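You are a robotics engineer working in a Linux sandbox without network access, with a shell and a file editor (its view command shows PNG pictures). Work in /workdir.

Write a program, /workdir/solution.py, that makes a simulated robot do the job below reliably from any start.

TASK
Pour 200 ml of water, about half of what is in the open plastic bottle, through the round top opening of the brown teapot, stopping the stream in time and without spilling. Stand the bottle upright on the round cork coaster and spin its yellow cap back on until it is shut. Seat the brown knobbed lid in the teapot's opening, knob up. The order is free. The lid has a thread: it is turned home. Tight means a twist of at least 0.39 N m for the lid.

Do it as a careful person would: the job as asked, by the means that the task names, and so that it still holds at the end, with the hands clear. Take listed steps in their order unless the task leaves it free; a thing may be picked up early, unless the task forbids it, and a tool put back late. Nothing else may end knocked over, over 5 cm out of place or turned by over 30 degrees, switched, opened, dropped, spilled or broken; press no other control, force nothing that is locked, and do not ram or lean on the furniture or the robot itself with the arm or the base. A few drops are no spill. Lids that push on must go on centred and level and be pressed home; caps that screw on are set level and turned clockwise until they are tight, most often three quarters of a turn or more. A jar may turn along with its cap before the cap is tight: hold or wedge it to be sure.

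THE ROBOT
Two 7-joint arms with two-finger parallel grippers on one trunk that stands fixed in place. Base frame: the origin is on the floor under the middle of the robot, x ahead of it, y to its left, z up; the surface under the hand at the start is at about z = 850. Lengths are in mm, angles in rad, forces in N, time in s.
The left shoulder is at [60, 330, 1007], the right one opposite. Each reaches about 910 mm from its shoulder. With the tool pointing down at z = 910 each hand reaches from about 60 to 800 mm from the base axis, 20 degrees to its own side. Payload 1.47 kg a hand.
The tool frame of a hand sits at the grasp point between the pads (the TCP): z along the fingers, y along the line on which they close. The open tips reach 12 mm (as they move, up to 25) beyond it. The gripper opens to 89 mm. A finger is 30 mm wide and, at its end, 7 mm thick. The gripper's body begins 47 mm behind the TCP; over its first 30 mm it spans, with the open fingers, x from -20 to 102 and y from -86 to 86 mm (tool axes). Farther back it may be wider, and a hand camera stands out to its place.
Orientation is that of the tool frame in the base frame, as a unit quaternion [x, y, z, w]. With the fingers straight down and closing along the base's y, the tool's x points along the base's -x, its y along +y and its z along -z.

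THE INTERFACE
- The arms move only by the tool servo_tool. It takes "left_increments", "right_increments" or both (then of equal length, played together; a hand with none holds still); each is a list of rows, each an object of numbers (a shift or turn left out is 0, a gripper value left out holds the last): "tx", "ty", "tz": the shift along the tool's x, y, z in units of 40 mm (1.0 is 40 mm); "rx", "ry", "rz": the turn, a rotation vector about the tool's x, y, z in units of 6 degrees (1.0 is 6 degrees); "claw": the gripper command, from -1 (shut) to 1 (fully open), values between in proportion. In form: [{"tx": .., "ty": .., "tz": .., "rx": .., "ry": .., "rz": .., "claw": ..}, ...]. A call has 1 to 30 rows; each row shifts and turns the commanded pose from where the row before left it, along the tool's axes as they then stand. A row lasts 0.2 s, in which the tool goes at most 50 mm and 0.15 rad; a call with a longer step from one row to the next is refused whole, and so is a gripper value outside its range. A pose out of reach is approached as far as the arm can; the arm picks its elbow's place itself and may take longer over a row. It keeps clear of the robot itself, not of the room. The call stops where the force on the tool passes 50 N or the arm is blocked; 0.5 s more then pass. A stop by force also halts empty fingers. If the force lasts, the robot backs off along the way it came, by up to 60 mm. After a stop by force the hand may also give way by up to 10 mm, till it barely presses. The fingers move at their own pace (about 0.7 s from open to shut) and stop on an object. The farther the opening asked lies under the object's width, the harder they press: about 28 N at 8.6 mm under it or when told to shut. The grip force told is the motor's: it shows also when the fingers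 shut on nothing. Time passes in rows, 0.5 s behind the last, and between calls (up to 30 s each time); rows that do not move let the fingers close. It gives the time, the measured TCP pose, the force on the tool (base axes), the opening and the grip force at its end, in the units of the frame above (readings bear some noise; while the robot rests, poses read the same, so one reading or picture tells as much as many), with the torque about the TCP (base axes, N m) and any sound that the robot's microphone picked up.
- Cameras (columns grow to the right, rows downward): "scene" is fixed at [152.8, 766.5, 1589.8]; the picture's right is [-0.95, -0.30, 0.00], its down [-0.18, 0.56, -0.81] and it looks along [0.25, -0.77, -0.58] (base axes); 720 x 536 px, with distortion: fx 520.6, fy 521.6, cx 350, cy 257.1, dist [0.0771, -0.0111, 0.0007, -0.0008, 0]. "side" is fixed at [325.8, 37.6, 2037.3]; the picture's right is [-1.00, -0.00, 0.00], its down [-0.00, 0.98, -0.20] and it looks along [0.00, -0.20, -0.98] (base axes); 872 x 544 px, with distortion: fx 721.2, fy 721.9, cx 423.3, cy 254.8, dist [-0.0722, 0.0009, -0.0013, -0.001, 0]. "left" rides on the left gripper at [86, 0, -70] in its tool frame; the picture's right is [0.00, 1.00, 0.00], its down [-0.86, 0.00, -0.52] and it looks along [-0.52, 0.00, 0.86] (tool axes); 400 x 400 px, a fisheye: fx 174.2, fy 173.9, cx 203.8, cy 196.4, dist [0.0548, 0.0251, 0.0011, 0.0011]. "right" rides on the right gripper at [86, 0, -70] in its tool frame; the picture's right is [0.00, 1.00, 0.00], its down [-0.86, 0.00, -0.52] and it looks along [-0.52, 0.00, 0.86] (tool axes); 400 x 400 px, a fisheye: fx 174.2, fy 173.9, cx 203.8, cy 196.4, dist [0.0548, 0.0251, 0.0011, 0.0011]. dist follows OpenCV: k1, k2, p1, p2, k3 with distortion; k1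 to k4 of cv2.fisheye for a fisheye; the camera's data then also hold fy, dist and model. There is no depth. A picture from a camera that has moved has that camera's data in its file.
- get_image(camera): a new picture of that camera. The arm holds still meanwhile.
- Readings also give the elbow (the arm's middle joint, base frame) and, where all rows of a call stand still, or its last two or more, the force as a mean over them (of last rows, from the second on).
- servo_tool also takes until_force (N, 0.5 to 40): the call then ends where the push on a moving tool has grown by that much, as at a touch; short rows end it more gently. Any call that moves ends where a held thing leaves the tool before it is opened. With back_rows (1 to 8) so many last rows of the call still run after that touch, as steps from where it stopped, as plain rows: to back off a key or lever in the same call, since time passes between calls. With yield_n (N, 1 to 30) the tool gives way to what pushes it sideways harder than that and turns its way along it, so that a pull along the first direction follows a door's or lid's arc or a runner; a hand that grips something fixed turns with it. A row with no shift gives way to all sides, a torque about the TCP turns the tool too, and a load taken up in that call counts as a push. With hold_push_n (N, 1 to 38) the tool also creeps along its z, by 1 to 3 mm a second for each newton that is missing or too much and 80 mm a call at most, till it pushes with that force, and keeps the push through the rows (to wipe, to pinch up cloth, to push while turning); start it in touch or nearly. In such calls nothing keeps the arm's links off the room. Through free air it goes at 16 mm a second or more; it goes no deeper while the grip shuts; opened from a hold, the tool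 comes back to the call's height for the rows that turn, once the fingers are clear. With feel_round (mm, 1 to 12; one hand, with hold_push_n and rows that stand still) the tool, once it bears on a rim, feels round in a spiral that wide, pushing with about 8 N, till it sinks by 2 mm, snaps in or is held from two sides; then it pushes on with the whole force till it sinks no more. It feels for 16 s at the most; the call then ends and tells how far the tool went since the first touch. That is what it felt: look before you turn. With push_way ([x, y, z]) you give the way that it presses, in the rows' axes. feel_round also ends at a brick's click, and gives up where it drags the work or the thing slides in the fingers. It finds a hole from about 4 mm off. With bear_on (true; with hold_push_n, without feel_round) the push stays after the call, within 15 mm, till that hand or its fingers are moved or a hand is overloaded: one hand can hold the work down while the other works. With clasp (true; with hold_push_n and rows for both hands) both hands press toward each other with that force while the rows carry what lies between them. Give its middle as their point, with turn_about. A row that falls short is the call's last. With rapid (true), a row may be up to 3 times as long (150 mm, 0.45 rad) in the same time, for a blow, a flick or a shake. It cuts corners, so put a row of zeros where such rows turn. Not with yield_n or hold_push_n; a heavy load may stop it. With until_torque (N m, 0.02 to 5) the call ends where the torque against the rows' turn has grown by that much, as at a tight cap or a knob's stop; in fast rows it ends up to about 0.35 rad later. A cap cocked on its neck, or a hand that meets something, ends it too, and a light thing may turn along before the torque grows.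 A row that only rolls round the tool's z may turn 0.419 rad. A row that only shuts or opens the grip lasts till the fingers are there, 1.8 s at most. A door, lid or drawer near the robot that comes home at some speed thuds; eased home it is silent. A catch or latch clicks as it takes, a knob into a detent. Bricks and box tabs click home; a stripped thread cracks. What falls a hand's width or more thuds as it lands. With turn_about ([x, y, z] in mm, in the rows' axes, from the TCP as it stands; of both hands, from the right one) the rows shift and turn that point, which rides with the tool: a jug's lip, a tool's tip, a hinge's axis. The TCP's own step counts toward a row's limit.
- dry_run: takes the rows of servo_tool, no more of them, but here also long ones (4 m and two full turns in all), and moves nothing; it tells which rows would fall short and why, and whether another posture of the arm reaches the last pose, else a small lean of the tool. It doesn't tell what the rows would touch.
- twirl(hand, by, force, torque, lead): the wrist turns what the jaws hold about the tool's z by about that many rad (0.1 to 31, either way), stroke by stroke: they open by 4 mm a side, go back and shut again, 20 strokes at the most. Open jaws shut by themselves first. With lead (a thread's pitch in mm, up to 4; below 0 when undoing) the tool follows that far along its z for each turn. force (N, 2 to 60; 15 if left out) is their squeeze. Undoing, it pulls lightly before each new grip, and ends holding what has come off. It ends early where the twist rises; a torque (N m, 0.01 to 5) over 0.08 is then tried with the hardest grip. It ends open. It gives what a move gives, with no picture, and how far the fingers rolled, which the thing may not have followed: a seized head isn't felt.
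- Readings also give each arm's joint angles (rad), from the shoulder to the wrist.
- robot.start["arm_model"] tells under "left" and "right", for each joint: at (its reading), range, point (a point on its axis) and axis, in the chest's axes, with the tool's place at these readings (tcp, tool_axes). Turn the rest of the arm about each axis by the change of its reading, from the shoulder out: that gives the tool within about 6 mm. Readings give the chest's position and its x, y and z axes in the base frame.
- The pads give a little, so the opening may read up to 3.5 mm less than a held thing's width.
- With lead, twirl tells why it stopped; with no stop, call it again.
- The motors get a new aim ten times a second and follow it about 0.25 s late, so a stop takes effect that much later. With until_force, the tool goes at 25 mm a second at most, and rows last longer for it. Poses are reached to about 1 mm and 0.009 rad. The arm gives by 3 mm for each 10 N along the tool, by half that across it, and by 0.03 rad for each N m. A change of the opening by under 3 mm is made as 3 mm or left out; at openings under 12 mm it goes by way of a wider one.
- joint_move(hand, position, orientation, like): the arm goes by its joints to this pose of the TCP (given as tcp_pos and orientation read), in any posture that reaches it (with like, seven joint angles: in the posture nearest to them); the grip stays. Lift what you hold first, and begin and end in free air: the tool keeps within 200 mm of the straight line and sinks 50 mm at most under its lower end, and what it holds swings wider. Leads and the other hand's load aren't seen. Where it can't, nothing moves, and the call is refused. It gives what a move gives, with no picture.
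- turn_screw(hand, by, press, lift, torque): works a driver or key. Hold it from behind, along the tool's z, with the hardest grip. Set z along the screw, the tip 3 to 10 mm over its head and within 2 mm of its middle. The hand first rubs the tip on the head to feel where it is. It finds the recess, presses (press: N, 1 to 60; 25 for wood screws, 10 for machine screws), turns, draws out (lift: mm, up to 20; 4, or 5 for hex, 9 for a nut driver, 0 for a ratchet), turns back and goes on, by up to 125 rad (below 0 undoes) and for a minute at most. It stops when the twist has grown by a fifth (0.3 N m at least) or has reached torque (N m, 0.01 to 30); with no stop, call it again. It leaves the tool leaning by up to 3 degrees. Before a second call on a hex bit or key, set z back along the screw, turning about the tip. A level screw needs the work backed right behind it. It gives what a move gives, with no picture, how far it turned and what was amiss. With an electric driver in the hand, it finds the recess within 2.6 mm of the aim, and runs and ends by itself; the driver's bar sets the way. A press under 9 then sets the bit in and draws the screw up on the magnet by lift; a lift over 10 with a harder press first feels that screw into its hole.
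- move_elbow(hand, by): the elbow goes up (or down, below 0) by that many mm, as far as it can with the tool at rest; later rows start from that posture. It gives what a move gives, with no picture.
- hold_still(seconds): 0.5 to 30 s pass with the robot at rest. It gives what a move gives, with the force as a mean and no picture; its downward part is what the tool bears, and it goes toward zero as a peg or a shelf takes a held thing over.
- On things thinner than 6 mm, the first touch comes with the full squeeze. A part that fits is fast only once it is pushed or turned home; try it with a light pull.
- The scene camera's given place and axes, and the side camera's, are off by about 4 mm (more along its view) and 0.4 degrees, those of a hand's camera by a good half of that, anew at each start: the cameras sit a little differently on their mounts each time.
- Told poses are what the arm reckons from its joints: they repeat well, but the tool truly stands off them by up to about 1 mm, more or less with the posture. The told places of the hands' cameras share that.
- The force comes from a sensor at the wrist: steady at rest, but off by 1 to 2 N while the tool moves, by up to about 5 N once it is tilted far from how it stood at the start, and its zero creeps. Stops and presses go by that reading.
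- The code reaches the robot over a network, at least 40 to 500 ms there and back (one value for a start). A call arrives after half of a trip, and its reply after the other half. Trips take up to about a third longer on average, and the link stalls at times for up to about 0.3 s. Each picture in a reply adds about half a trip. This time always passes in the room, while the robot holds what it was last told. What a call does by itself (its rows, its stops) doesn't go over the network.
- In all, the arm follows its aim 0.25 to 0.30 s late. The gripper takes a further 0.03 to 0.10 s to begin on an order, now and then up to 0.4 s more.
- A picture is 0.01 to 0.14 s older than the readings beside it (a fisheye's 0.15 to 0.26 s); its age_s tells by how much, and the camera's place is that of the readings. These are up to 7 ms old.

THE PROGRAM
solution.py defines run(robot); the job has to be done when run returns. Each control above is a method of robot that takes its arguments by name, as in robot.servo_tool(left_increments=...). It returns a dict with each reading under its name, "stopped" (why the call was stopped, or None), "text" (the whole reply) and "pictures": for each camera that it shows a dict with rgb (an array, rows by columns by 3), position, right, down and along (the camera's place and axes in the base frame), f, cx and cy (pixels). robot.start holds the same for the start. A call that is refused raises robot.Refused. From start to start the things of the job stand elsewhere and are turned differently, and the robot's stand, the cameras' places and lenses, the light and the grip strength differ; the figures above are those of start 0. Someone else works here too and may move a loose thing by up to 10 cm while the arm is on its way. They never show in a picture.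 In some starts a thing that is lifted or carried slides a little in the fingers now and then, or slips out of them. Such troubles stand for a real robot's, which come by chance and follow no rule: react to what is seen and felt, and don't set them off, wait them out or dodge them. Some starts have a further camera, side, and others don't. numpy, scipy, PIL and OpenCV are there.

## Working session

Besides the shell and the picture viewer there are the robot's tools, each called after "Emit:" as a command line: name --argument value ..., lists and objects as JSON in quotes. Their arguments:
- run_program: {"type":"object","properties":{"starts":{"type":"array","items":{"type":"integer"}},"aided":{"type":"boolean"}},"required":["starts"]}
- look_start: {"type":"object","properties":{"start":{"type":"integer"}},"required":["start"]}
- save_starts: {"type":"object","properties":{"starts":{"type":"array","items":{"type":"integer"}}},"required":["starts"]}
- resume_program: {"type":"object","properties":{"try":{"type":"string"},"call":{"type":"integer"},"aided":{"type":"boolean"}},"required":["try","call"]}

Start 0 reads:
clock: 0.0
left_tcp_pos: [376.3, 108.7, 1177.1]
left_orientation: [0.0, 1.0, -0.001, 0.001]
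left_force: [0.0, 0.0, 0.0]
left_moment: [0.0, 0.0, 0.0]
left_finger_gap: 88.7
left_gripper_force: 0.0
left_joint angles: [0.82, -0.251, -0.168, 1.691, -0.042, 1.695, -2.489]
left_elbow: [50.9, 353.0, 1303.8]
right_tcp_pos: [413.3, -278.5, 1220.2]
right_orientation: [0.001, 1.0, 0.0, 0.001]
right_force: [0.0, 0.0, 0.0]
right_moment: [0.0, 0.0, 0.0]
right_finger_gap: 88.7
right_gripper_force: 0.0
right_joint angles: [1.721, -0.693, -0.845, 1.539, -0.564, 2.035, -2.41]
right_elbow: [123.0, -482.9, 1254.9]
chest position: [0.0, -0.1, 1006.8]
chest axes: [[1.0, -0.0002, 0.0], [0.0002, 1.0, 0.0], [0.0, 0.0, 1.0]]
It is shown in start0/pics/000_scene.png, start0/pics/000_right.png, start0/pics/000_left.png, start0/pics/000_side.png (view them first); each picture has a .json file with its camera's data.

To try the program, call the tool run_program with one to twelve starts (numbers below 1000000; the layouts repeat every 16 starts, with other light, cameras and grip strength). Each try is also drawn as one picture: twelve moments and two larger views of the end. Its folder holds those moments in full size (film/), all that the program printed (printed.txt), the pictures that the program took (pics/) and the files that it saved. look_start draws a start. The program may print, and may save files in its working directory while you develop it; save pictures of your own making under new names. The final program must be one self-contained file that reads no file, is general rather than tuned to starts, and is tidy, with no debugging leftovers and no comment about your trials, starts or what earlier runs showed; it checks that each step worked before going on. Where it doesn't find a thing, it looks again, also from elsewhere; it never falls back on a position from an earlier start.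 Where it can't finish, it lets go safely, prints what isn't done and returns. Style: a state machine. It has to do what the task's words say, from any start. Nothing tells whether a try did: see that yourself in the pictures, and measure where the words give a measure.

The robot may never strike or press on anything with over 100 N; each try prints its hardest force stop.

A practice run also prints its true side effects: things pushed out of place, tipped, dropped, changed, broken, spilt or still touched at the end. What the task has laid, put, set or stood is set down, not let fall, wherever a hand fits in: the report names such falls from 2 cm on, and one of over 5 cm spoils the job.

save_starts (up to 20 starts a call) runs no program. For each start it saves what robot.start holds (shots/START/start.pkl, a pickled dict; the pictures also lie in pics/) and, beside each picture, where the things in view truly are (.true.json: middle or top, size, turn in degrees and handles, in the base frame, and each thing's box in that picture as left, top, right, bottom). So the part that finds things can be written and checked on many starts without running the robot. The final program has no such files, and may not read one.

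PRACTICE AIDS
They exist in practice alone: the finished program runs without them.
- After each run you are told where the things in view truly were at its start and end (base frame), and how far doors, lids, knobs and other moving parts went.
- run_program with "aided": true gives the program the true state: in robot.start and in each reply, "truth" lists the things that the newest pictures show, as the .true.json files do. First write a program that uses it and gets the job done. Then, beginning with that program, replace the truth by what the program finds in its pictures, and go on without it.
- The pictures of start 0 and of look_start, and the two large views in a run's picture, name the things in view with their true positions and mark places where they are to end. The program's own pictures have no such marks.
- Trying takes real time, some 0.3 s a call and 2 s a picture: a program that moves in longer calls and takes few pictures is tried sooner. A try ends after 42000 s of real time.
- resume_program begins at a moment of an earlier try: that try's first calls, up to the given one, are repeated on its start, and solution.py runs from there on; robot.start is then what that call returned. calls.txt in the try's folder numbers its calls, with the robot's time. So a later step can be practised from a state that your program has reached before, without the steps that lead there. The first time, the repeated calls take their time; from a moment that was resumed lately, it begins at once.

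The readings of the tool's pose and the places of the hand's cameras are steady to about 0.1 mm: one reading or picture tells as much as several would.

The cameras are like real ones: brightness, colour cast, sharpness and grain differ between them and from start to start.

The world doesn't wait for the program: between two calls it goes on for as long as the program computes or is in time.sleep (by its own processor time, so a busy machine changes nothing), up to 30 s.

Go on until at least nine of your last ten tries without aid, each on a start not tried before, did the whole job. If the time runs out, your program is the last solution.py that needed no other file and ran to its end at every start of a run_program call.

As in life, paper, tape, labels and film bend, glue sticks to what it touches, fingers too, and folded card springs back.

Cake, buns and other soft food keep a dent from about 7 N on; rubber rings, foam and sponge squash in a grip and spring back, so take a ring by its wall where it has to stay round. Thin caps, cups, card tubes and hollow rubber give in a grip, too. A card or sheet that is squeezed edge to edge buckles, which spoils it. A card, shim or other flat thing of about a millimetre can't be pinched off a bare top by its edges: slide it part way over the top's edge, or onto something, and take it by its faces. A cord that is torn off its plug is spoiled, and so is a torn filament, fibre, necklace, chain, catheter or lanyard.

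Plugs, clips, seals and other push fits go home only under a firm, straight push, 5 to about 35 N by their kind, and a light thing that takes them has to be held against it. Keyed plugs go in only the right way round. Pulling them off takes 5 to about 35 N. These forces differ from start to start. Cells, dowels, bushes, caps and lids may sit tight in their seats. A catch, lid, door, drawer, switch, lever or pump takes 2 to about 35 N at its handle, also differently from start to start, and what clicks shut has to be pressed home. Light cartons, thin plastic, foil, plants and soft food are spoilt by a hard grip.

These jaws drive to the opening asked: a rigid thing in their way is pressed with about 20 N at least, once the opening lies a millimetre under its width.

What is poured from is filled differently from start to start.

```bash
cd /workdir && ls -laR . | head -50 && cat start0/pics/*.json && python3 -c "import cv2, numpy, scipy, sys; print(cv2.__version__, numpy.__version__, scipy.__version__, sys.version)"; nproc; free -g
```

```text
.:
total 16
drwxr-xr-x  4 agent agent 4096 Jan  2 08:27 .
drwxr-xr-x 22 root  root  4096 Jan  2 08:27 ..
drwxr-xr-x  2 agent agent 4096 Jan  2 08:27 pics
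drwxr-xr-x  3 agent agent 4096 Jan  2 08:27 start0

./pics:
total 8
drwxr-xr-x 2 agent agent 4096 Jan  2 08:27 .
drwxr-xr-x 4 agent agent 4096 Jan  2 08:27 ..

./start0:
total 12
drwxr-xr-x 3 agent agent 4096 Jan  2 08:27 .
drwxr-xr-x 4 agent agent 4096 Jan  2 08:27 ..
drwxr-xr-x 2 agent agent 4096 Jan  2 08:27 pics

./start0/pics:
total 1604
drwxr-xr-x 2 agent agent   4096 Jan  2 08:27 .
drwxr-xr-x 3 agent agent   4096 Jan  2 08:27 ..
-rw-r--r-- 1 agent agent    270 Jan  1  1970 000_left.json
-rw-r--r-- 1 agent agent 228675 Jan  1  1970 000_left.png
-rw-r--r-- 1 agent agent    269 Jan  1  1970 000_right.json
-rw-r--r-- 1 agent agent 233499 Jan  1  1970 000_right.png
-rw-r--r-- 1 agent agent    276 Jan  1  1970 000_scene.json
-rw-r--r-- 1 agent agent 591061 Jan  1  1970 000_scene.png
-rw-r--r-- 1 agent agent    269 Jan  1  1970 000_side.json
-rw-r--r-- 1 agent agent 556551 Jan  1  1970 000_side.png
{"position": [289.8, 109.3, 1247.3], "right": [-0.0001, 1.0, -0.0004], "down": [0.8553, 0.0003, 0.5182], "along": [0.5182, -0.0003, -0.8553], "f": 174.2, "cx": 203.8, "cy": 196.4, "fy": 173.9, "dist": [0.0548, 0.0251, 0.0011, 0.0011], "model": "fisheye", "age_s": 0.222}{"position": [327.0, -277.9, 1290.6], "right": [0.0019, 1.0, 0.0014], "down": [0.8555, -0.0023, 0.5179], "along": [0.5179, 0.0002, -0.8555], "f": 174.2, "cx": 203.8, "cy": 196.4, "fy": 173.9, "dist": [0.0548, 0.0251, 0.0011, 0.0011], "model": "fisheye", "age_s": 0.205}{"position": [152.8, 766.5, 1589.8], "right": [-0.9529, -0.3031, 0.0], "down": [-0.1766, 0.5552, -0.8128], "along": [0.2464, -0.7745, -0.5826], "f": 520.6, "cx": 350.0, "cy": 257.1, "fy": 521.6, "dist": [0.0771, -0.0111, 0.0007, -0.0008, 0], "model": "radial", "age_s": 0.054}{"position": [325.8, 37.6, 2037.3], "right": [-1.0, -0.0038, 0.0], "down":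 [-0.0038, 0.979, -0.2039], "along": [0.0008, -0.2039, -0.979], "f": 721.2, "cx": 423.3, "cy": 254.8, "fy": 721.9, "dist": [-0.0722, 0.0009, -0.0013, -0.001, 0], "model": "radial", "age_s": 0.05}4.12.0 2.3.5 1.16.1 3.13.15 (main, Aug  5 2026, 12:25:43) [GCC 15.3.0]
2
               total        used        free      shared  buff/cache   available
Mem:               3           0           3           0           0           3
Swap:              0           0           0
```

View /workdir/start0/pics/000_scene.png

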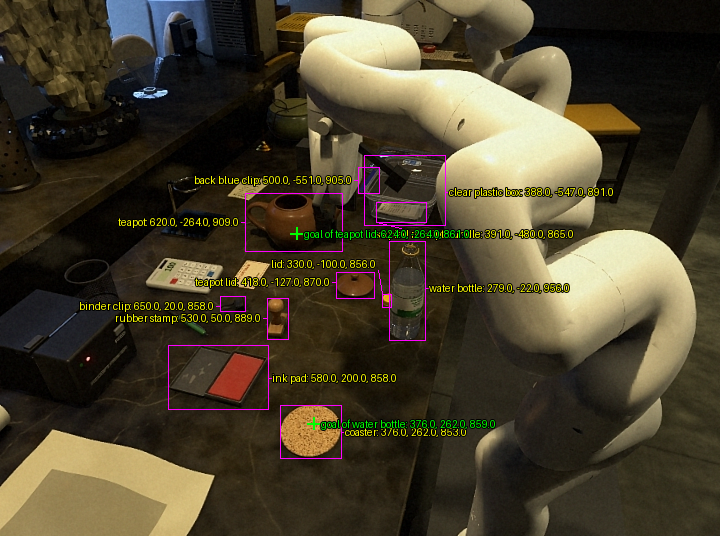

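View /workdir/start0/pics/000_side.png

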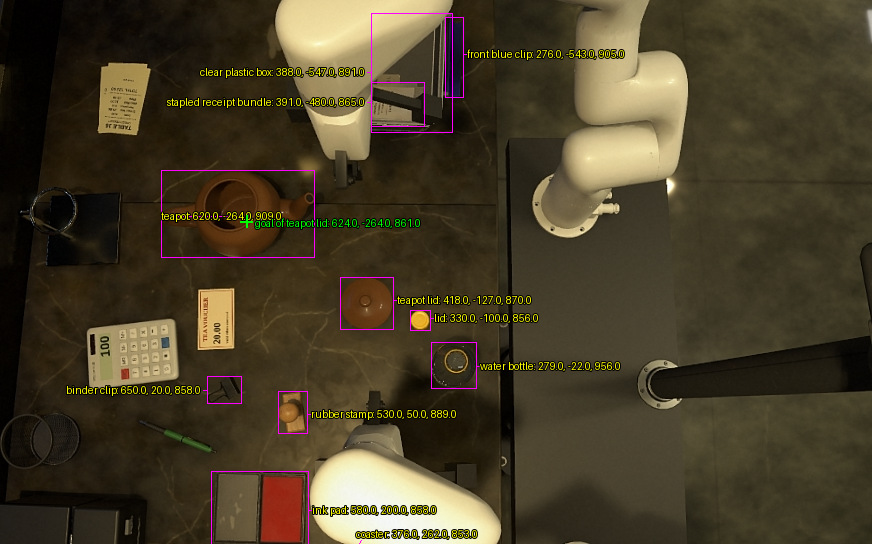

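View /workdir/start0/pics/000_left.png

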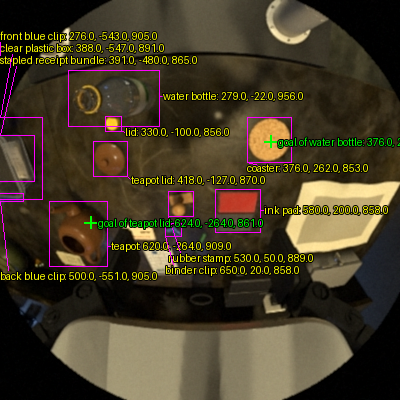

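View /workdir/start0/pics/000_right.png

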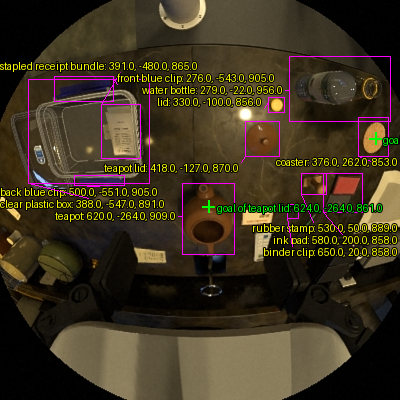

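Emit:
save_starts --starts '[0,1,2,3,4,5,6,7,8,9,10,11,12,13,14,15]'

```text
shots/0: start.pkl, pics/000_scene.true.json, pics/000_right.true.json, pics/000_left.true.json, pics/000_side.true.json
shots/1: start.pkl, pics/000_scene.true.json, pics/000_right.true.json, pics/000_left.true.json, pics/000_side.true.json
shots/2: start.pkl, pics/000_scene.true.json, pics/000_right.true.json, pics/000_left.true.json, pics/000_side.true.json
shots/3: start.pkl, pics/000_scene.true.json, pics/000_right.true.json, pics/000_left.true.json, pics/000_side.true.json
shots/4: start.pkl, pics/000_scene.true.json, pics/000_right.true.json, pics/000_left.true.json, pics/000_side.true.json
shots/5: start.pkl, pics/000_scene.true.json, pics/000_right.true.json, pics/000_left.true.json, pics/000_side.true.json
shots/6: start.pkl, pics/000_scene.true.json, pics/000_right.true.json, pics/000_left.true.json, pics/000_side.true.json
shots/7: start.pkl, pics/000_scene.true.json, pics/000_right.true.json, pics/000_left.true.json, pics/000_side.true.json
shots/8: start.pkl, pics/000_scene.true.json, pics/000_right.true.json, pics/000_left.true.json, pics/000_side.true.json
shots/9: start.pkl, pics/000_scene.true.json, pics/000_right.true.json, pics/000_left.true.json, pics/000_side.true.json
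shots/10: start.pkl, pics/000_scene.true.json, pics/000_right.true.json, pics/000_left.true.json, pics/000_side.true.json
shots/11: start.pkl, pics/000_scene.true.json, pics/000_right.true.json, pics/000_left.true.json, pics/000_side.true.json
shots/12: start.pkl, pics/000_scene.true.json, pics/000_right.true.json, pics/000_left.true.json, pics/000_side.true.json
shots/13: start.pkl, pics/000_scene.true.json, pics/000_right.true.json, pics/000_left.true.json, pics/000_side.true.json
shots/14: start.pkl, pics/000_scene.true.json, pics/000_right.true.json, pics/000_left.true.json, pics/000_side.true.json
shots/15: start.pkl, pics/000_scene.true.json, pics/000_right.true.json, pics/000_left.true.json, pics/000_side.true.json
```

```bash
cd /workdir && ls shots/0 shots/0/pics shots/1/pics && cat shots/0/pics/000_scene.true.json && echo && python3 -c "
import pickle
d=pickle.load(open('shots/0/start.pkl','rb'))
for k,v in d.items():
    if k=='pictures':
        for c,p in v.items():
            print(c,{kk:(vv.shape if kk=='rgb' else vv) for kk,vv in p.items()})
    else: print(k,':',v)
"
```

```text
shots/0:
pics
start.pkl

shots/0/pics:
000_left.json
000_left.png
000_left.true.json
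000_right.json
000_right.png
000_right.true.json
000_scene.json
000_scene.png
000_scene.true.json
000_side.json
000_side.png
000_side.true.json

shots/1/pics:
000_left.json
000_left.png
000_left.true.json
000_right.json
000_right.png
000_right.true.json
000_scene.json
000_scene.png
000_scene.true.json
000_side.json
000_side.png
000_side.true.json
{"time_s": 0.0, "things": [{"name": "water bottle", "centre": [279.0, -22.0, 956.0], "size": [64.0, 64.0, 213.0], "yaw": -131.0, "tilt": 0, "foot_top_z": [850.0, 1063.0], "box": [389, 241, 425, 340]}, {"name": "teapot", "centre": [620.0, -264.0, 909.0], "size": [253.0, 140.0, 119.0], "yaw": 5.0, "tilt": 0, "foot_top_z": [850.0, 969.0], "handles": [[741.0, -253.0, 918.0]], "box": [245, 193, 342, 251]}, {"name": "coaster", "centre": [376.0, 262.0, 853.0], "size": [100.0, 100.0, 6.0], "yaw": -24.0, "tilt": 0, "foot_top_z": [850.0, 856.0], "box": [280, 405, 341, 458]}, {"name": "teapot lid", "centre": [418.0, -127.0, 870.0], "size": [86.0, 86.0, 40.0], "yaw": 160.0, "tilt": 0, "foot_top_z": [850.0, 890.0], "handles": [[418.0, -127.0, 886.0]], "box": [336, 272, 374, 298]}, {"name": "rubber stamp", "centre": [530.0, 50.0, 889.0], "size": [62.0, 32.0, 78.0], "yaw": -80.0, "tilt": 0, "foot_top_z": [850.0, 928.0], "handles": [[530.0, 50.0, 911.0]], "box": [267, 298, 288, 339]}, {"name": "ink pad", "centre": [580.0, 200.0, 858.0], "size": [110.0, 144.0, 16.0], "yaw": -90.0, "tilt": 0, "foot_top_z": [850.0, 866.0], "box": [168, 345, 268, 409]}, {"name": "lid", "centre": [330.0, -100.0, 856.0], "size": [32.0, 32.0, 13.0], "yaw": -90.0, "tilt": 0, "foot_top_z": [850.0, 863.0], "box": [382, 294, 391, 307]}, {"name": "stapled receipt bundle", "centre": [391.0, -480.0, 865.0], "size": [81.0, 128.0, 23.0], "yaw": -95.0, "tilt": 0, "foot_top_z":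 [854.0, 877.0], "box": [376, 202, 426, 222]}, {"name": "binder clip", "centre": [650.0, 20.0, 858.0], "size": [32.0, 53.0, 17.0], "yaw": -60.0, "tilt": 0, "foot_top_z": [850.0, 867.0], "box": [220, 296, 245, 311]}, {"name": "back blue clip", "centre": [500.0, -551.0, 905.0], "handles": [[495.0, -551.0, 897.0]], "moves": "turns", "axis": [0.04, 1.0, 0.0], "pivot": [492.0, -551.0, 918.0], "now": 160.0, "shut_open": [0.0, 160.0], "box": [358, 167, 379, 193]}, {"name": "clear plastic box", "centre": [388.0, -547.0, 891.0], "size": [268.0, 192.0, 82.0], "yaw": -92.0, "tilt": 0, "foot_top_z": [850.0, 932.0], "box": [364, 155, 445, 225]}, {"name": "front blue clip", "centre": [276.0, -543.0, 905.0], "handles": [[281.0, -543.0, 897.0]], "moves": "turns", "axis": [-0.04, -1.0, 0.0], "pivot": [283.0, -543.0, 918.0], "now": 160.0, "shut_open": [0.0, 160.0]}]}
stopped : None
text : clock: 0.0
left_tcp_pos: [376.3, 108.7, 1177.1]
left_orientation: [0.0, 1.0, -0.001, 0.001]
left_force: [0.0, 0.0, 0.0]
left_moment: [0.0, 0.0, 0.0]
left_finger_gap: 88.7
left_gripper_force: 0.0
left_joint angles: [0.82, -0.251, -0.168, 1.691, -0.042, 1.695, -2.489]
left_elbow: [50.9, 353.0, 1303.8]
right_tcp_pos: [413.3, -278.5, 1220.2]
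right_orientation: [0.001, 1.0, 0.0, 0.001]
right_force: [0.0, 0.0, 0.0]
right_moment: [0.0, 0.0, 0.0]
right_finger_gap: 88.7
right_gripper_force: 0.0
right_joint angles: [1.721, -0.693, -0.845, 1.539, -0.564, 2.035, -2.41]
right_elbow: [123.0, -482.9, 1254.9]
chest position: [0.0, -0.1, 1006.8]
chest axes: [[1.0, -0.0002, 0.0], [0.0002, 1.0, 0.0], [0.0, 0.0, 1.0]]
clock : 0.0
left_tcp_pos : [376.3, 108.7, 1177.1]
left_orientation : [0.0, 1.0, -0.001, 0.001]
left_force : [0.0, 0.0, 0.0]
left_moment : [0.0, 0.0, 0.0]
left_finger_gap : 88.7
left_gripper_force : 0.0
left_joint angles : [0.82, -0.251, -0.168, 1.691, -0.042, 1.695, -2.489]
left_elbow : [50.9, 353.0, 1303.8]
right_tcp_pos : [413.3, -278.5, 1220.2]
right_orientation : [0.001, 1.0, 0.0, 0.001]
right_force : [0.0, 0.0, 0.0]
right_moment : [0.0, 0.0, 0.0]
right_finger_gap : 88.7
right_gripper_force : 0.0
right_joint angles : [1.721, -0.693, -0.845, 1.539, -0.564, 2.035, -2.41]
right_elbow : [123.0, -482.9, 1254.9]
chest position : [0.0, -0.1, 1006.8]
chest axes : [[1.0, -0.0002, 0.0], [0.0002, 1.0, 0.0], [0.0, 0.0, 1.0]]
scene {'position': array([ 152.8,  766.5, 1589.8]), 'right': array([-0.9529, -0.3031,  0.    ]), 'down': array([-0.1766,  0.5552, -0.8128]), 'along': array([ 0.2464, -0.7745, -0.5826]), 'f': 520.6, 'cx': 350.0, 'cy': 257.1, 'fy': 521.6, 'dist': array([ 0.0771, -0.0111,  0.0007, -0.0008,  0.    ]), 'model': 'radial', 'age_s': 0.054, 'rgb': (536, 720, 3)}
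right {'position': array([ 327. , -277.9, 1290.6]), 'right': array([0.0019, 1.    , 0.0014]), 'down': array([ 0.8555, -0.0023,  0.5179]), 'along': array([ 5.179e-01,  2.000e-04, -8.555e-01]), 'f': 174.2, 'cx': 203.8, 'cy': 196.4, 'fy': 173.9, 'dist': array([0.0548, 0.0251, 0.0011, 0.0011]), 'model': 'fisheye', 'age_s': 0.205, 'rgb': (400, 400, 3)}
left {'position': array([ 289.8,  109.3, 1247.3]), 'right': array([-1.e-04,  1.e+00, -4.e-04]), 'down': array([8.553e-01, 3.000e-04, 5.182e-01]), 'along': array([ 5.182e-01, -3.000e-04, -8.553e-01]), 'f': 174.2, 'cx': 203.8, 'cy': 196.4, 'fy': 173.9, 'dist': array([0.0548, 0.0251, 0.0011, 0.0011]), 'model': 'fisheye', 'age_s': 0.222, 'rgb': (400, 400, 3)}
side {'position': array([ 325.8,   37.6, 2037.3]), 'right': array([-1.    , -0.0038,  0.    ]), 'down': array([-0.0038,  0.979 , -0.2039]), 'along': array([ 8.000e-04, -2.039e-01, -9.790e-01]), 'f': 721.2, 'cx': 423.3, 'cy': 254.8, 'fy': 721.9, 'dist': array([-0.0722,  0.0009, -0.0013, -0.001 ,  0.    ]), 'model': 'radial', 'age_s': 0.05, 'rgb': (544, 872, 3)}
arm_model : {'left': {'at': [0.81943, -0.25098, -0.16808, 1.69175, -0.04206, 1.69541, -2.48936], 'range': [[-3.05433, 3.05433], [-2.02458, 2.05949], [-3.05433, 3.05433], [-0.05236, 3.15905], [-3.05433, 3.05433], [-1.65806, 3.10669], [-3.05433, 3.05433]], 'point': [[60.0, 330.0, 0.0], [60.0, 330.0, 0.0], [10.3, 383.2, 283.8], [51.0, 352.5, 296.7], [315.4, 155.1, 416.7], [315.4, 155.1, 416.7], [376.0, 108.9, 319.9]], 'axis': [[0.0, 0.0, -1.0], [0.7308, 0.6826, 0.0], [0.1695, -0.1815, -0.9687], [0.6099, 0.7914, -0.0416], [-0.7889, 0.6014, -0.1262], [0.6062, 0.7953, 0.0002], [-0.0017, 0.001, 1.0]], 'slides': [False, False, False, False, False, False, False], 'tcp': [376.2, 108.8, 170.1], 'tool_axes': [[-1.0, -0.0009, -0.0017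], [-0.0009, 1.0, -0.001], [0.0017, -0.001, -1.0]]}, 'right': {'at': [1.72055, -0.69272, -0.84526, 1.53903, -0.56409, 2.03418, -2.411], 'range': [[-3.05433, 3.05433], [-2.02458, 2.05949], [-3.05433, 3.05433], [-0.05236, 3.15905], [-3.05433, 3.05433], [-1.65806, 3.10669], [-3.05433, 3.05433]], 'point': [[60.0, -330.0, 0.0], [60.0, -330.0, 0.0], [87.9, -515.0, 225.5], [122.8, -482.7, 247.7], [356.7, -328.9, 459.7], [356.7, -328.9, 459.7], [413.4, -278.2, 362.8]], 'axis': [[0.0, 0.0, 1.0], [-0.9888, -0.1492, 0.0], [0.0953, -0.6315, 0.7695], [-0.742, 0.4703, 0.4778], [0.6663, 0.5961, 0.448], [-0.6667, 0.7453, -0.0002], [0.001, 0.0006, -1.0]], 'slides': [False, False, False, False, False, False, False], 'tcp': [413.6, -278.1, 213.0], 'tool_axes': [[-1.0, 0.0008, -0.001], [0.0008, 1.0, 0.0006], [0.001, 0.0006, -1.0]]}}
```

```bash
cd /workdir && cat > survey.py <<'EOF'
import pickle, json, glob, os, sys
import numpy as np
starts=[int(a) for a in sys.argv[1:]] or range(16)
for s in starts:
    d=pickle.load(open(f'shots/{s}/start.pkl','rb'))
    th={}
    for f in glob.glob(f'shots/{s}/pics/*.true.json'):
        for t in json.load(open(f))['things']:
            th[t['name']]=t
    print('=== start',s, list(d['pictures']), 'L',d['left_tcp_pos'],d['left_orientation'],'R',d['right_tcp_pos'],d['right_orientation'],'chest',d['chest position'], 'scene',d['pictures']['scene']['position'])
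    for n in ['water bottle','teapot','coaster','teapot lid','lid']:
        t=th.pop(n,None)
        if t: print('  ',n,t['centre'],t['size'],t['yaw'],t['foot_top_z'],t.get('handles'))
        else: print('  ',n,'NOT SEEN')
    print('   others:',[(n,t['centre'],t.get('size')) for n,t in th.items() if 'size' in t])
EOF
python3 survey.py
```

```text
=== start 0 ['scene', 'right', 'left', 'side'] L [376.3, 108.7, 1177.1] [0.0, 1.0, -0.001, 0.001] R [413.3, -278.5, 1220.2] [0.001, 1.0, 0.0, 0.001] chest [0.0, -0.1, 1006.8] scene [ 152.8  766.5 1589.8]
   water bottle [279.0, -22.0, 956.0] [64.0, 64.0, 213.0] -131.0 [850.0, 1063.0] None
   teapot [620.0, -264.0, 909.0] [253.0, 140.0, 119.0] 5.0 [850.0, 969.0] [[741.0, -253.0, 918.0]]
   coaster [376.0, 262.0, 853.0] [100.0, 100.0, 6.0] -24.0 [850.0, 856.0] None
   teapot lid [418.0, -127.0, 870.0] [86.0, 86.0, 40.0] 160.0 [850.0, 890.0] [[418.0, -127.0, 886.0]]
   lid [330.0, -100.0, 856.0] [32.0, 32.0, 13.0] -90.0 [850.0, 863.0] None
   others: [('rubber stamp', [530.0, 50.0, 889.0], [62.0, 32.0, 78.0]), ('ink pad', [580.0, 200.0, 858.0], [110.0, 144.0, 16.0]), ('stapled receipt bundle', [391.0, -480.0, 865.0], [81.0, 128.0, 23.0]), ('binder clip', [650.0, 20.0, 858.0], [32.0, 53.0, 17.0]), ('clear plastic box', [388.0, -547.0, 891.0], [268.0, 192.0, 82.0])]
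=== start 1 ['scene', 'right', 'left', 'side'] L [305.7, 96.0, 1284.7] [0.0, 1.0, 0.0, -0.002] R [336.9, -199.5, 1219.8] [0.0, 1.0, 0.0, 0.0] chest [-0.1, 0.1, 1007.1] scene [ 971.6  358.2 1671.4]
   water bottle [479.0, -7.0, 956.0] [64.0, 64.0, 213.0] 112.0 [850.0, 1063.0] None
   teapot [516.0, -204.0, 909.0] [253.0, 140.0, 119.0] -176.0 [850.0, 969.0] [[395.0, -212.0, 918.0]]
   coaster [236.0, 340.0, 853.0] [100.0, 100.0, 6.0] -137.0 [850.0, 856.0] None
   teapot lid [254.0, -292.0, 870.0] [86.0, 86.0, 40.0] 2.0 [850.0, 890.0] [[254.0, -292.0, 886.0]]
   lid [280.0, -50.0, 856.0] [32.0, 32.0, 13.0] -90.0 [850.0, 863.0] None
   others: [('stapled receipt bundle', [341.0, -430.0, 865.0], [81.0, 128.0, 23.0]), ('rubber stamp', [480.0, 100.0, 889.0], [62.0, 32.0, 78.0]), ('clear plastic box', [338.0, -497.0, 891.0], [268.0, 192.0, 82.0])]
=== start 2 ['scene', 'right', 'left', 'side'] L [347.6, 180.3, 1251.7] [0.0, 1.0, 0.0, 0.001] R [315.2, -57.5, 1269.3] [0.0, 1.0, -0.001, 0.0] chest [-0.1, -0.1, 1006.8] scene [  267.8 -1025.7  1706.6]
   water bottle [256.0, 122.0, 956.0] [64.0, 64.0, 213.0] -62.0 [850.0, 1063.0] None
   teapot [421.0, -190.0, 909.0] [253.0, 140.0, 119.0] 13.0 [850.0, 969.0] [[539.0, -163.0, 918.0]]
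   coaster [346.0, 436.0, 853.0] [100.0, 100.0, 6.0] 30.0 [850.0, 856.0] None
   teapot lid [201.0, -32.0, 870.0] [86.0, 86.0, 40.0] 174.0 [850.0, 890.0] [[201.0, -32.0, 886.0]]
   lid [280.0, 0.0, 856.0] [32.0, 32.0, 13.0] -90.0 [850.0, 863.0] None
   others: [('rubber stamp', [480.0, 150.0, 889.0], [62.0, 32.0, 78.0]), ('ink pad', [530.0, 300.0, 858.0], [110.0, 144.0, 16.0])]
=== start 3 ['scene', 'right', 'left', 'side'] L [368.0, 134.0, 1203.0] [-0.001, 1.0, 0.001, 0.0] R [357.9, -158.3, 1203.7] [0.0, 1.0, 0.0, 0.0] chest [-0.0, 0.1, 1007.1] scene [ 909.2   93.6 1835.8]
   water bottle [360.0, 66.0, 956.0] [64.0, 64.0, 213.0] 87.0 [850.0, 1063.0] None
   teapot [536.0, -224.0, 909.0] [253.0, 140.0, 119.0] -84.0 [850.0, 969.0] [[548.0, -344.0, 918.0]]
   coaster [320.0, 372.0, 853.0] [100.0, 100.0, 6.0] 7.0 [850.0, 856.0] None
   teapot lid [281.0, -252.0, 870.0] [86.0, 86.0, 40.0] 148.0 [850.0, 890.0] [[281.0, -252.0, 886.0]]
   lid [330.0, -100.0, 856.0] [32.0, 32.0, 13.0] -90.0 [850.0, 863.0] None
   others: [('rubber stamp', [530.0, 50.0, 889.0], [62.0, 32.0, 78.0]), ('ink pad', [580.0, 200.0, 858.0], [110.0, 144.0, 16.0])]
=== start 4 ['scene', 'right', 'left', 'side'] L [385.3, 70.8, 1177.0] [0.0, 1.0, 0.0, 0.0] R [259.3, -188.3, 1302.7] [0.0, 1.0, 0.0, 0.0] chest [0.0, 0.0, 1007.0] scene [-288.4 -348.1 1753. ]
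   water bottle [228.0, -94.0, 956.0] [64.0, 64.0, 213.0] -94.0 [850.0, 1063.0] None
   teapot [509.0, -216.0, 909.0] [253.0, 140.0, 119.0] 86.0 [850.0, 969.0] [[516.0, -95.0, 918.0]]
   coaster [302.0, 409.0, 853.0] [100.0, 100.0, 6.0] -156.0 [850.0, 856.0] None
   teapot lid [361.0, -233.0, 870.0] [86.0, 86.0, 40.0] -72.0 [850.0, 890.0] [[361.0, -233.0, 886.0]]
   lid [330.0, -50.0, 856.0] [32.0, 32.0, 13.0] -90.0 [850.0, 863.0] None
   others: [('rubber stamp', [530.0, 100.0, 889.0], [62.0, 32.0, 78.0]), ('binder clip', [650.0, 70.0, 858.0], [32.0, 53.0, 17.0]), ('ink pad', [580.0, 250.0, 858.0], [110.0, 144.0, 16.0]), ('voucher card', [668.0, -50.0, 850.0], [100.0, 60.0, 1.0])]
=== start 5 ['scene', 'right', 'left', 'side'] L [317.1, 43.0, 1176.7] [0.0, 1.0, 0.0, 0.0] R [249.5, -201.0, 1301.5] [0.0, 1.0, 0.0, 0.001] chest [-0.0, 0.0, 1006.9] scene [ 862.4  363.1 1759.6]
   water bottle [184.0, 67.0, 956.0] [64.0, 64.0, 213.0] 13.0 [850.0, 1063.0] None
   teapot [623.0, -326.0, 909.0] [253.0, 140.0, 119.0] -90.0 [850.0, 969.0] [[623.0, -447.0, 918.0]]
   coaster [283.0, 195.0, 853.0] [100.0, 100.0, 6.0] 29.0 [850.0, 856.0] None
   teapot lid [267.0, -339.0, 870.0] [86.0, 86.0, 40.0] 8.0 [850.0, 890.0] [[267.0, -339.0, 886.0]]
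   lid [280.0, -100.0, 856.0] [32.0, 32.0, 13.0] -90.0 [850.0, 863.0] None
   others: [('rubber stamp', [480.0, 50.0, 889.0], [62.0, 32.0, 78.0]), ('ink pad', [530.0, 200.0, 858.0], [110.0, 144.0, 16.0]), ('binder clip', [600.0, 20.0, 858.0], [32.0, 53.0, 17.0])]
=== start 6 ['scene', 'right', 'left', 'side'] L [358.2, 158.4, 1219.7] [0.0, 1.0, 0.001, 0.001] R [347.3, -181.0, 1268.6] [0.0, 1.0, 0.0, 0.0] chest [0.1, -0.1, 1007.0] scene [ 912.4 -471.  1773.2]
   water bottle [268.0, 100.0, 956.0] [64.0, 64.0, 213.0] -171.0 [850.0, 1063.0] None
   teapot [687.0, -234.0, 909.0] [253.0, 140.0, 119.0] 176.0 [850.0, 969.0] [[566.0, -225.0, 918.0]]
   coaster [256.0, 236.0, 853.0] [100.0, 100.0, 6.0] -26.0 [850.0, 856.0] None
   teapot lid [367.0, -213.0, 870.0] [86.0, 86.0, 40.0] -83.0 [850.0, 890.0] [[367.0, -213.0, 886.0]]
   lid [330.0, -50.0, 856.0] [32.0, 32.0, 13.0] -90.0 [850.0, 863.0] None
   others: [('rubber stamp', [530.0, 100.0, 889.0], [62.0, 32.0, 78.0]), ('ink pad', [580.0, 250.0, 858.0], [110.0, 144.0, 16.0])]
=== start 7 ['scene', 'right', 'left', 'side'] L [298.2, 117.4, 1278.5] [0.0, 1.0, 0.0, 0.0] R [363.2, -146.1, 1209.9] [0.001, 1.0, 0.0, -0.001] chest [-0.1, 0.1, 1007.1] scene [1224.  -541.2 1730.4]
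   water bottle [347.0, 101.0, 956.0] [64.0, 64.0, 213.0] -60.0 [850.0, 1063.0] None
   teapot [471.0, -179.0, 909.0] [253.0, 140.0, 119.0] -108.0 [850.0, 969.0] [[434.0, -294.0, 918.0]]
   coaster [203.0, 336.0, 853.0] [100.0, 100.0, 6.0] 108.0 [850.0, 856.0] None
   teapot lid [206.0, -71.0, 870.0] [86.0, 86.0, 40.0] 179.0 [850.0, 890.0] [[206.0, -71.0, 886.0]]
   lid [280.0, -50.0, 856.0] [32.0, 32.0, 13.0] -90.0 [850.0, 863.0] None
   others: [('rubber stamp', [480.0, 100.0, 889.0], [62.0, 32.0, 78.0])]
=== start 8 ['scene', 'right', 'left', 'side'] L [458.6, 64.8, 1208.5] [0.0, 1.0, 0.0, 0.0] R [321.2, -334.1, 1198.6] [0.001, 1.0, 0.0, -0.001] chest [-0.0, 0.1, 1006.9] scene [1019.1 -228.6 1818.4]
   water bottle [235.0, -123.0, 956.0] [64.0, 64.0, 213.0] 170.0 [850.0, 1063.0] None
   teapot [651.0, -317.0, 909.0] [253.0, 140.0, 119.0] 140.0 [850.0, 969.0] [[558.0, -240.0, 918.0]]
   coaster [392.0, 100.0, 853.0] [100.0, 100.0, 6.0] -145.0 [850.0, 856.0] None
   teapot lid [433.0, -55.0, 870.0] [86.0, 86.0, 40.0] -179.0 [850.0, 890.0] [[433.0, -55.0, 886.0]]
   lid [330.0, -100.0, 856.0] [32.0, 32.0, 13.0] -90.0 [850.0, 863.0] None
   others: [('rubber stamp', [530.0, 50.0, 889.0], [62.0, 32.0, 78.0]), ('stapled receipt bundle', [391.0, -480.0, 865.0], [81.0, 128.0, 23.0]), ('clear plastic box', [388.0, -547.0, 891.0], [268.0, 192.0, 82.0]), ('ink pad', [580.0, 200.0, 858.0], [110.0, 144.0, 16.0]), ('binder clip', [650.0, 20.0, 858.0], [32.0, 53.0, 17.0]), ('pen', [720.0, 90.0, 855.0], [142.0, 12.0, 10.0]), ('voucher card', [668.0, -100.0, 850.0], [100.0, 60.0, 1.0])]
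=== start 9 ['scene', 'right', 'left', 'side'] L [383.6, 78.3, 1202.9] [0.0, 1.0, 0.0, 0.0] R [346.5, -182.2, 1262.8] [0.0, 1.0, -0.001, 0.001] chest [-0.0, 0.1, 1007.1] scene [1211.7 -125.  1880.5]
   water bottle [336.0, 24.0, 956.0] [64.0, 64.0, 213.0] 116.0 [850.0, 1063.0] None
   teapot [493.0, -180.0, 909.0] [253.0, 140.0, 119.0] -94.0 [850.0, 969.0] [[484.0, -301.0, 918.0]]
   coaster [315.0, 209.0, 853.0] [100.0, 100.0, 6.0] -65.0 [850.0, 856.0] None
   teapot lid [195.0, -245.0, 870.0] [86.0, 86.0, 40.0] -83.0 [850.0, 890.0] [[195.0, -245.0, 886.0]]
   lid [280.0, -50.0, 856.0] [32.0, 32.0, 13.0] -90.0 [850.0, 863.0] None
   others: [('rubber stamp', [480.0, 100.0, 889.0], [62.0, 32.0, 78.0]), ('binder clip', [600.0, 70.0, 858.0], [32.0, 53.0, 17.0]), ('ink pad', [530.0, 250.0, 858.0], [110.0, 144.0, 16.0]), ('voucher card', [618.0, -50.0, 850.0], [100.0, 60.0, 1.0])]
=== start 10 ['scene', 'right', 'left', 'side'] L [362.2, 148.8, 1233.9] [0.0, 1.0, 0.0, 0.0] R [369.2, -129.9, 1214.0] [0.0, 1.0, 0.0, 0.0] chest [0.1, -0.0, 1006.9] scene [ 696.4 -397.6 1806. ]
   water bottle [199.0, 225.0, 956.0] [64.0, 64.0, 213.0] 166.0 [850.0, 1063.0] None
   teapot [539.0, -192.0, 909.0] [253.0, 140.0, 119.0] 178.0 [850.0, 969.0] [[418.0, -188.0, 918.0]]
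   coaster [341.0, 153.0, 853.0] [100.0, 100.0, 6.0] 49.0 [850.0, 856.0] None
   teapot lid [339.0, -184.0, 870.0] [86.0, 86.0, 40.0] 29.0 [850.0, 890.0] [[339.0, -184.0, 886.0]]
   lid [280.0, -50.0, 856.0] [32.0, 32.0, 13.0] -90.0 [850.0, 863.0] None
   others: [('rubber stamp', [480.0, 100.0, 889.0], [62.0, 32.0, 78.0]), ('ink pad', [530.0, 250.0, 858.0], [110.0, 144.0, 16.0]), ('binder clip', [600.0, 70.0, 858.0], [32.0, 53.0, 17.0]), ('voucher card', [618.0, -50.0, 850.0], [100.0, 60.0, 1.0])]
=== start 11 ['scene', 'right', 'left', 'side'] L [357.2, 160.7, 1221.4] [0.0, 1.0, 0.001, 0.001] R [371.4, -123.8, 1231.1] [0.0, 1.0, 0.0, 0.0] chest [0.1, 0.2, 1007.0] scene [ 962.9 -172.4 1540.7]
   water bottle [290.0, 105.0, 956.0] [64.0, 64.0, 213.0] 55.0 [850.0, 1063.0] None
   teapot [425.0, -155.0, 909.0] [253.0, 140.0, 119.0] 99.0 [850.0, 969.0] [[406.0, -35.0, 918.0]]
   coaster [199.0, 230.0, 853.0] [100.0, 100.0, 6.0] -27.0 [850.0, 856.0] None
   teapot lid [213.0, -156.0, 870.0] [86.0, 86.0, 40.0] 40.0 [850.0, 890.0] [[213.0, -156.0, 886.0]]
   lid [280.0, 0.0, 856.0] [32.0, 32.0, 13.0] -90.0 [850.0, 863.0] None
   others: [('rubber stamp', [480.0, 150.0, 889.0], [62.0, 32.0, 78.0]), ('ink pad', [530.0, 300.0, 858.0], [110.0, 144.0, 16.0]), ('binder clip', [600.0, 120.0, 858.0], [32.0, 53.0, 17.0])]
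=== start 12 ['scene', 'right', 'left', 'side'] L [295.3, 123.8, 1291.3] [0.0, 1.0, -0.001, 0.0] R [269.2, -173.1, 1296.3] [0.0, 1.0, 0.001, -0.001] chest [-0.0, -0.0, 1007.1] scene [ 885.3  436.9 1792.9]
   water bottle [496.0, -10.0, 956.0] [64.0, 64.0, 213.0] -6.0 [850.0, 1063.0] None
   teapot [661.0, -180.0, 909.0] [253.0, 140.0, 119.0] 2.0 [850.0, 969.0] [[782.0, -176.0, 918.0]]
   coaster [381.0, 287.0, 853.0] [100.0, 100.0, 6.0] 174.0 [850.0, 856.0] None
   teapot lid [259.0, -188.0, 870.0] [86.0, 86.0, 40.0] -79.0 [850.0, 890.0] [[259.0, -188.0, 886.0]]
   lid NOT SEEN
   others: []
=== start 13 ['scene', 'right', 'left', 'side'] L [319.2, 28.5, 1176.7] [0.0, 1.0, 0.0, 0.0] R [299.8, -252.0, 1292.6] [0.001, 1.0, -0.001, 0.0] chest [-0.1, 0.2, 1007.0] scene [1005.2  801.2 1828. ]
   water bottle [376.0, -83.0, 956.0] [64.0, 64.0, 213.0] -166.0 [850.0, 1063.0] None
   teapot [593.0, -244.0, 909.0] [253.0, 140.0, 119.0] -162.0 [850.0, 969.0] [[479.0, -282.0, 918.0]]
   coaster [348.0, 208.0, 853.0] [100.0, 100.0, 6.0] 111.0 [850.0, 856.0] None
   teapot lid [233.0, -197.0, 870.0] [86.0, 86.0, 40.0] 173.0 [850.0, 890.0] [[233.0, -197.0, 886.0]]
   lid [280.0, -50.0, 856.0] [32.0, 32.0, 13.0] -90.0 [850.0, 863.0] None
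   others: [('rubber stamp', [480.0, 100.0, 889.0], [62.0, 32.0, 78.0]), ('binder clip', [600.0, 70.0, 858.0], [32.0, 53.0, 17.0]), ('ink pad', [530.0, 250.0, 858.0], [110.0, 144.0, 16.0]), ('voucher card', [618.0, -50.0, 850.0], [100.0, 60.0, 1.0])]
=== start 14 ['scene', 'right', 'left', 'side'] L [362.3, 147.2, 1251.1] [0.002, 1.0, -0.001, 0.0] R [296.1, -124.6, 1292.8] [0.001, 1.0, -0.001, 0.002] chest [0.1, 0.1, 1007.0] scene [ 772.8  -79.1 1835.9]
   water bottle [291.0, 78.0, 956.0] [64.0, 64.0, 213.0] 11.0 [850.0, 1063.0] None
   teapot [417.0, -186.0, 909.0] [253.0, 140.0, 119.0] 97.0 [850.0, 969.0] [[403.0, -66.0, 918.0]]
   coaster [254.0, 392.0, 853.0] [100.0, 100.0, 6.0] 20.0 [850.0, 856.0] None
   teapot lid [272.0, -257.0, 870.0] [86.0, 86.0, 40.0] 96.0 [850.0, 890.0] [[272.0, -257.0, 886.0]]
   lid [280.0, -50.0, 856.0] [32.0, 32.0, 13.0] -90.0 [850.0, 863.0] None
   others: [('rubber stamp', [480.0, 100.0, 889.0], [62.0, 32.0, 78.0]), ('ink pad', [530.0, 250.0, 858.0], [110.0, 144.0, 16.0])]
=== start 15 ['scene', 'right', 'left', 'side'] L [373.3, 117.9, 1204.2] [0.0, 1.0, 0.0, 0.0] R [331.6, -208.5, 1275.4] [0.001, 1.0, 0.0, 0.001] chest [-0.0, 0.0, 1007.1] scene [-2.7200e+01 -4.0000e-01  1.4971e+03]
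   water bottle [378.0, -2.0, 956.0] [64.0, 64.0, 213.0] -94.0 [850.0, 1063.0] None
   teapot [624.0, -252.0, 909.0] [253.0, 140.0, 119.0] 23.0 [850.0, 969.0] [[735.0, -204.0, 918.0]]
   coaster [253.0, 302.0, 853.0] [100.0, 100.0, 6.0] 139.0 [850.0, 856.0] None
   teapot lid [285.0, -251.0, 870.0] [86.0, 86.0, 40.0] -6.0 [850.0, 890.0] [[285.0, -251.0, 886.0]]
   lid [280.0, -50.0, 856.0] [32.0, 32.0, 13.0] -90.0 [850.0, 863.0] None
   others: [('rubber stamp', [480.0, 100.0, 889.0], [62.0, 32.0, 78.0]), ('ink pad', [530.0, 250.0, 858.0], [110.0, 144.0, 16.0]), ('binder clip', [600.0, 70.0, 858.0], [32.0, 53.0, 17.0])]
```

```bash
cd /workdir && mkdir -p v && python3 -c "
import cv2, numpy as np, os
for cam in ['scene','side']:
  for g in range(0,16,4):
    ims=[cv2.imread(f'shots/{s}/pics/000_{cam}.png') if os.path.exists(f'shots/{s}/pics/000_{cam}.png') else np.zeros((544,872,3),np.uint8) for s in range(g,g+4)]
    h=max(i.shape[0] for i in ims); w=max(i.shape[1] for i in ims)
    ims=[cv2.copyMakeBorder(i,0,h-i.shape[0],0,w-i.shape[1],0) for i in ims]
    cv2.imwrite(f'v/{cam}{g}.png',np.vstack([np.hstack(ims[:2]),np.hstack(ims[2:])]))
"
```

```text
(no output)
```

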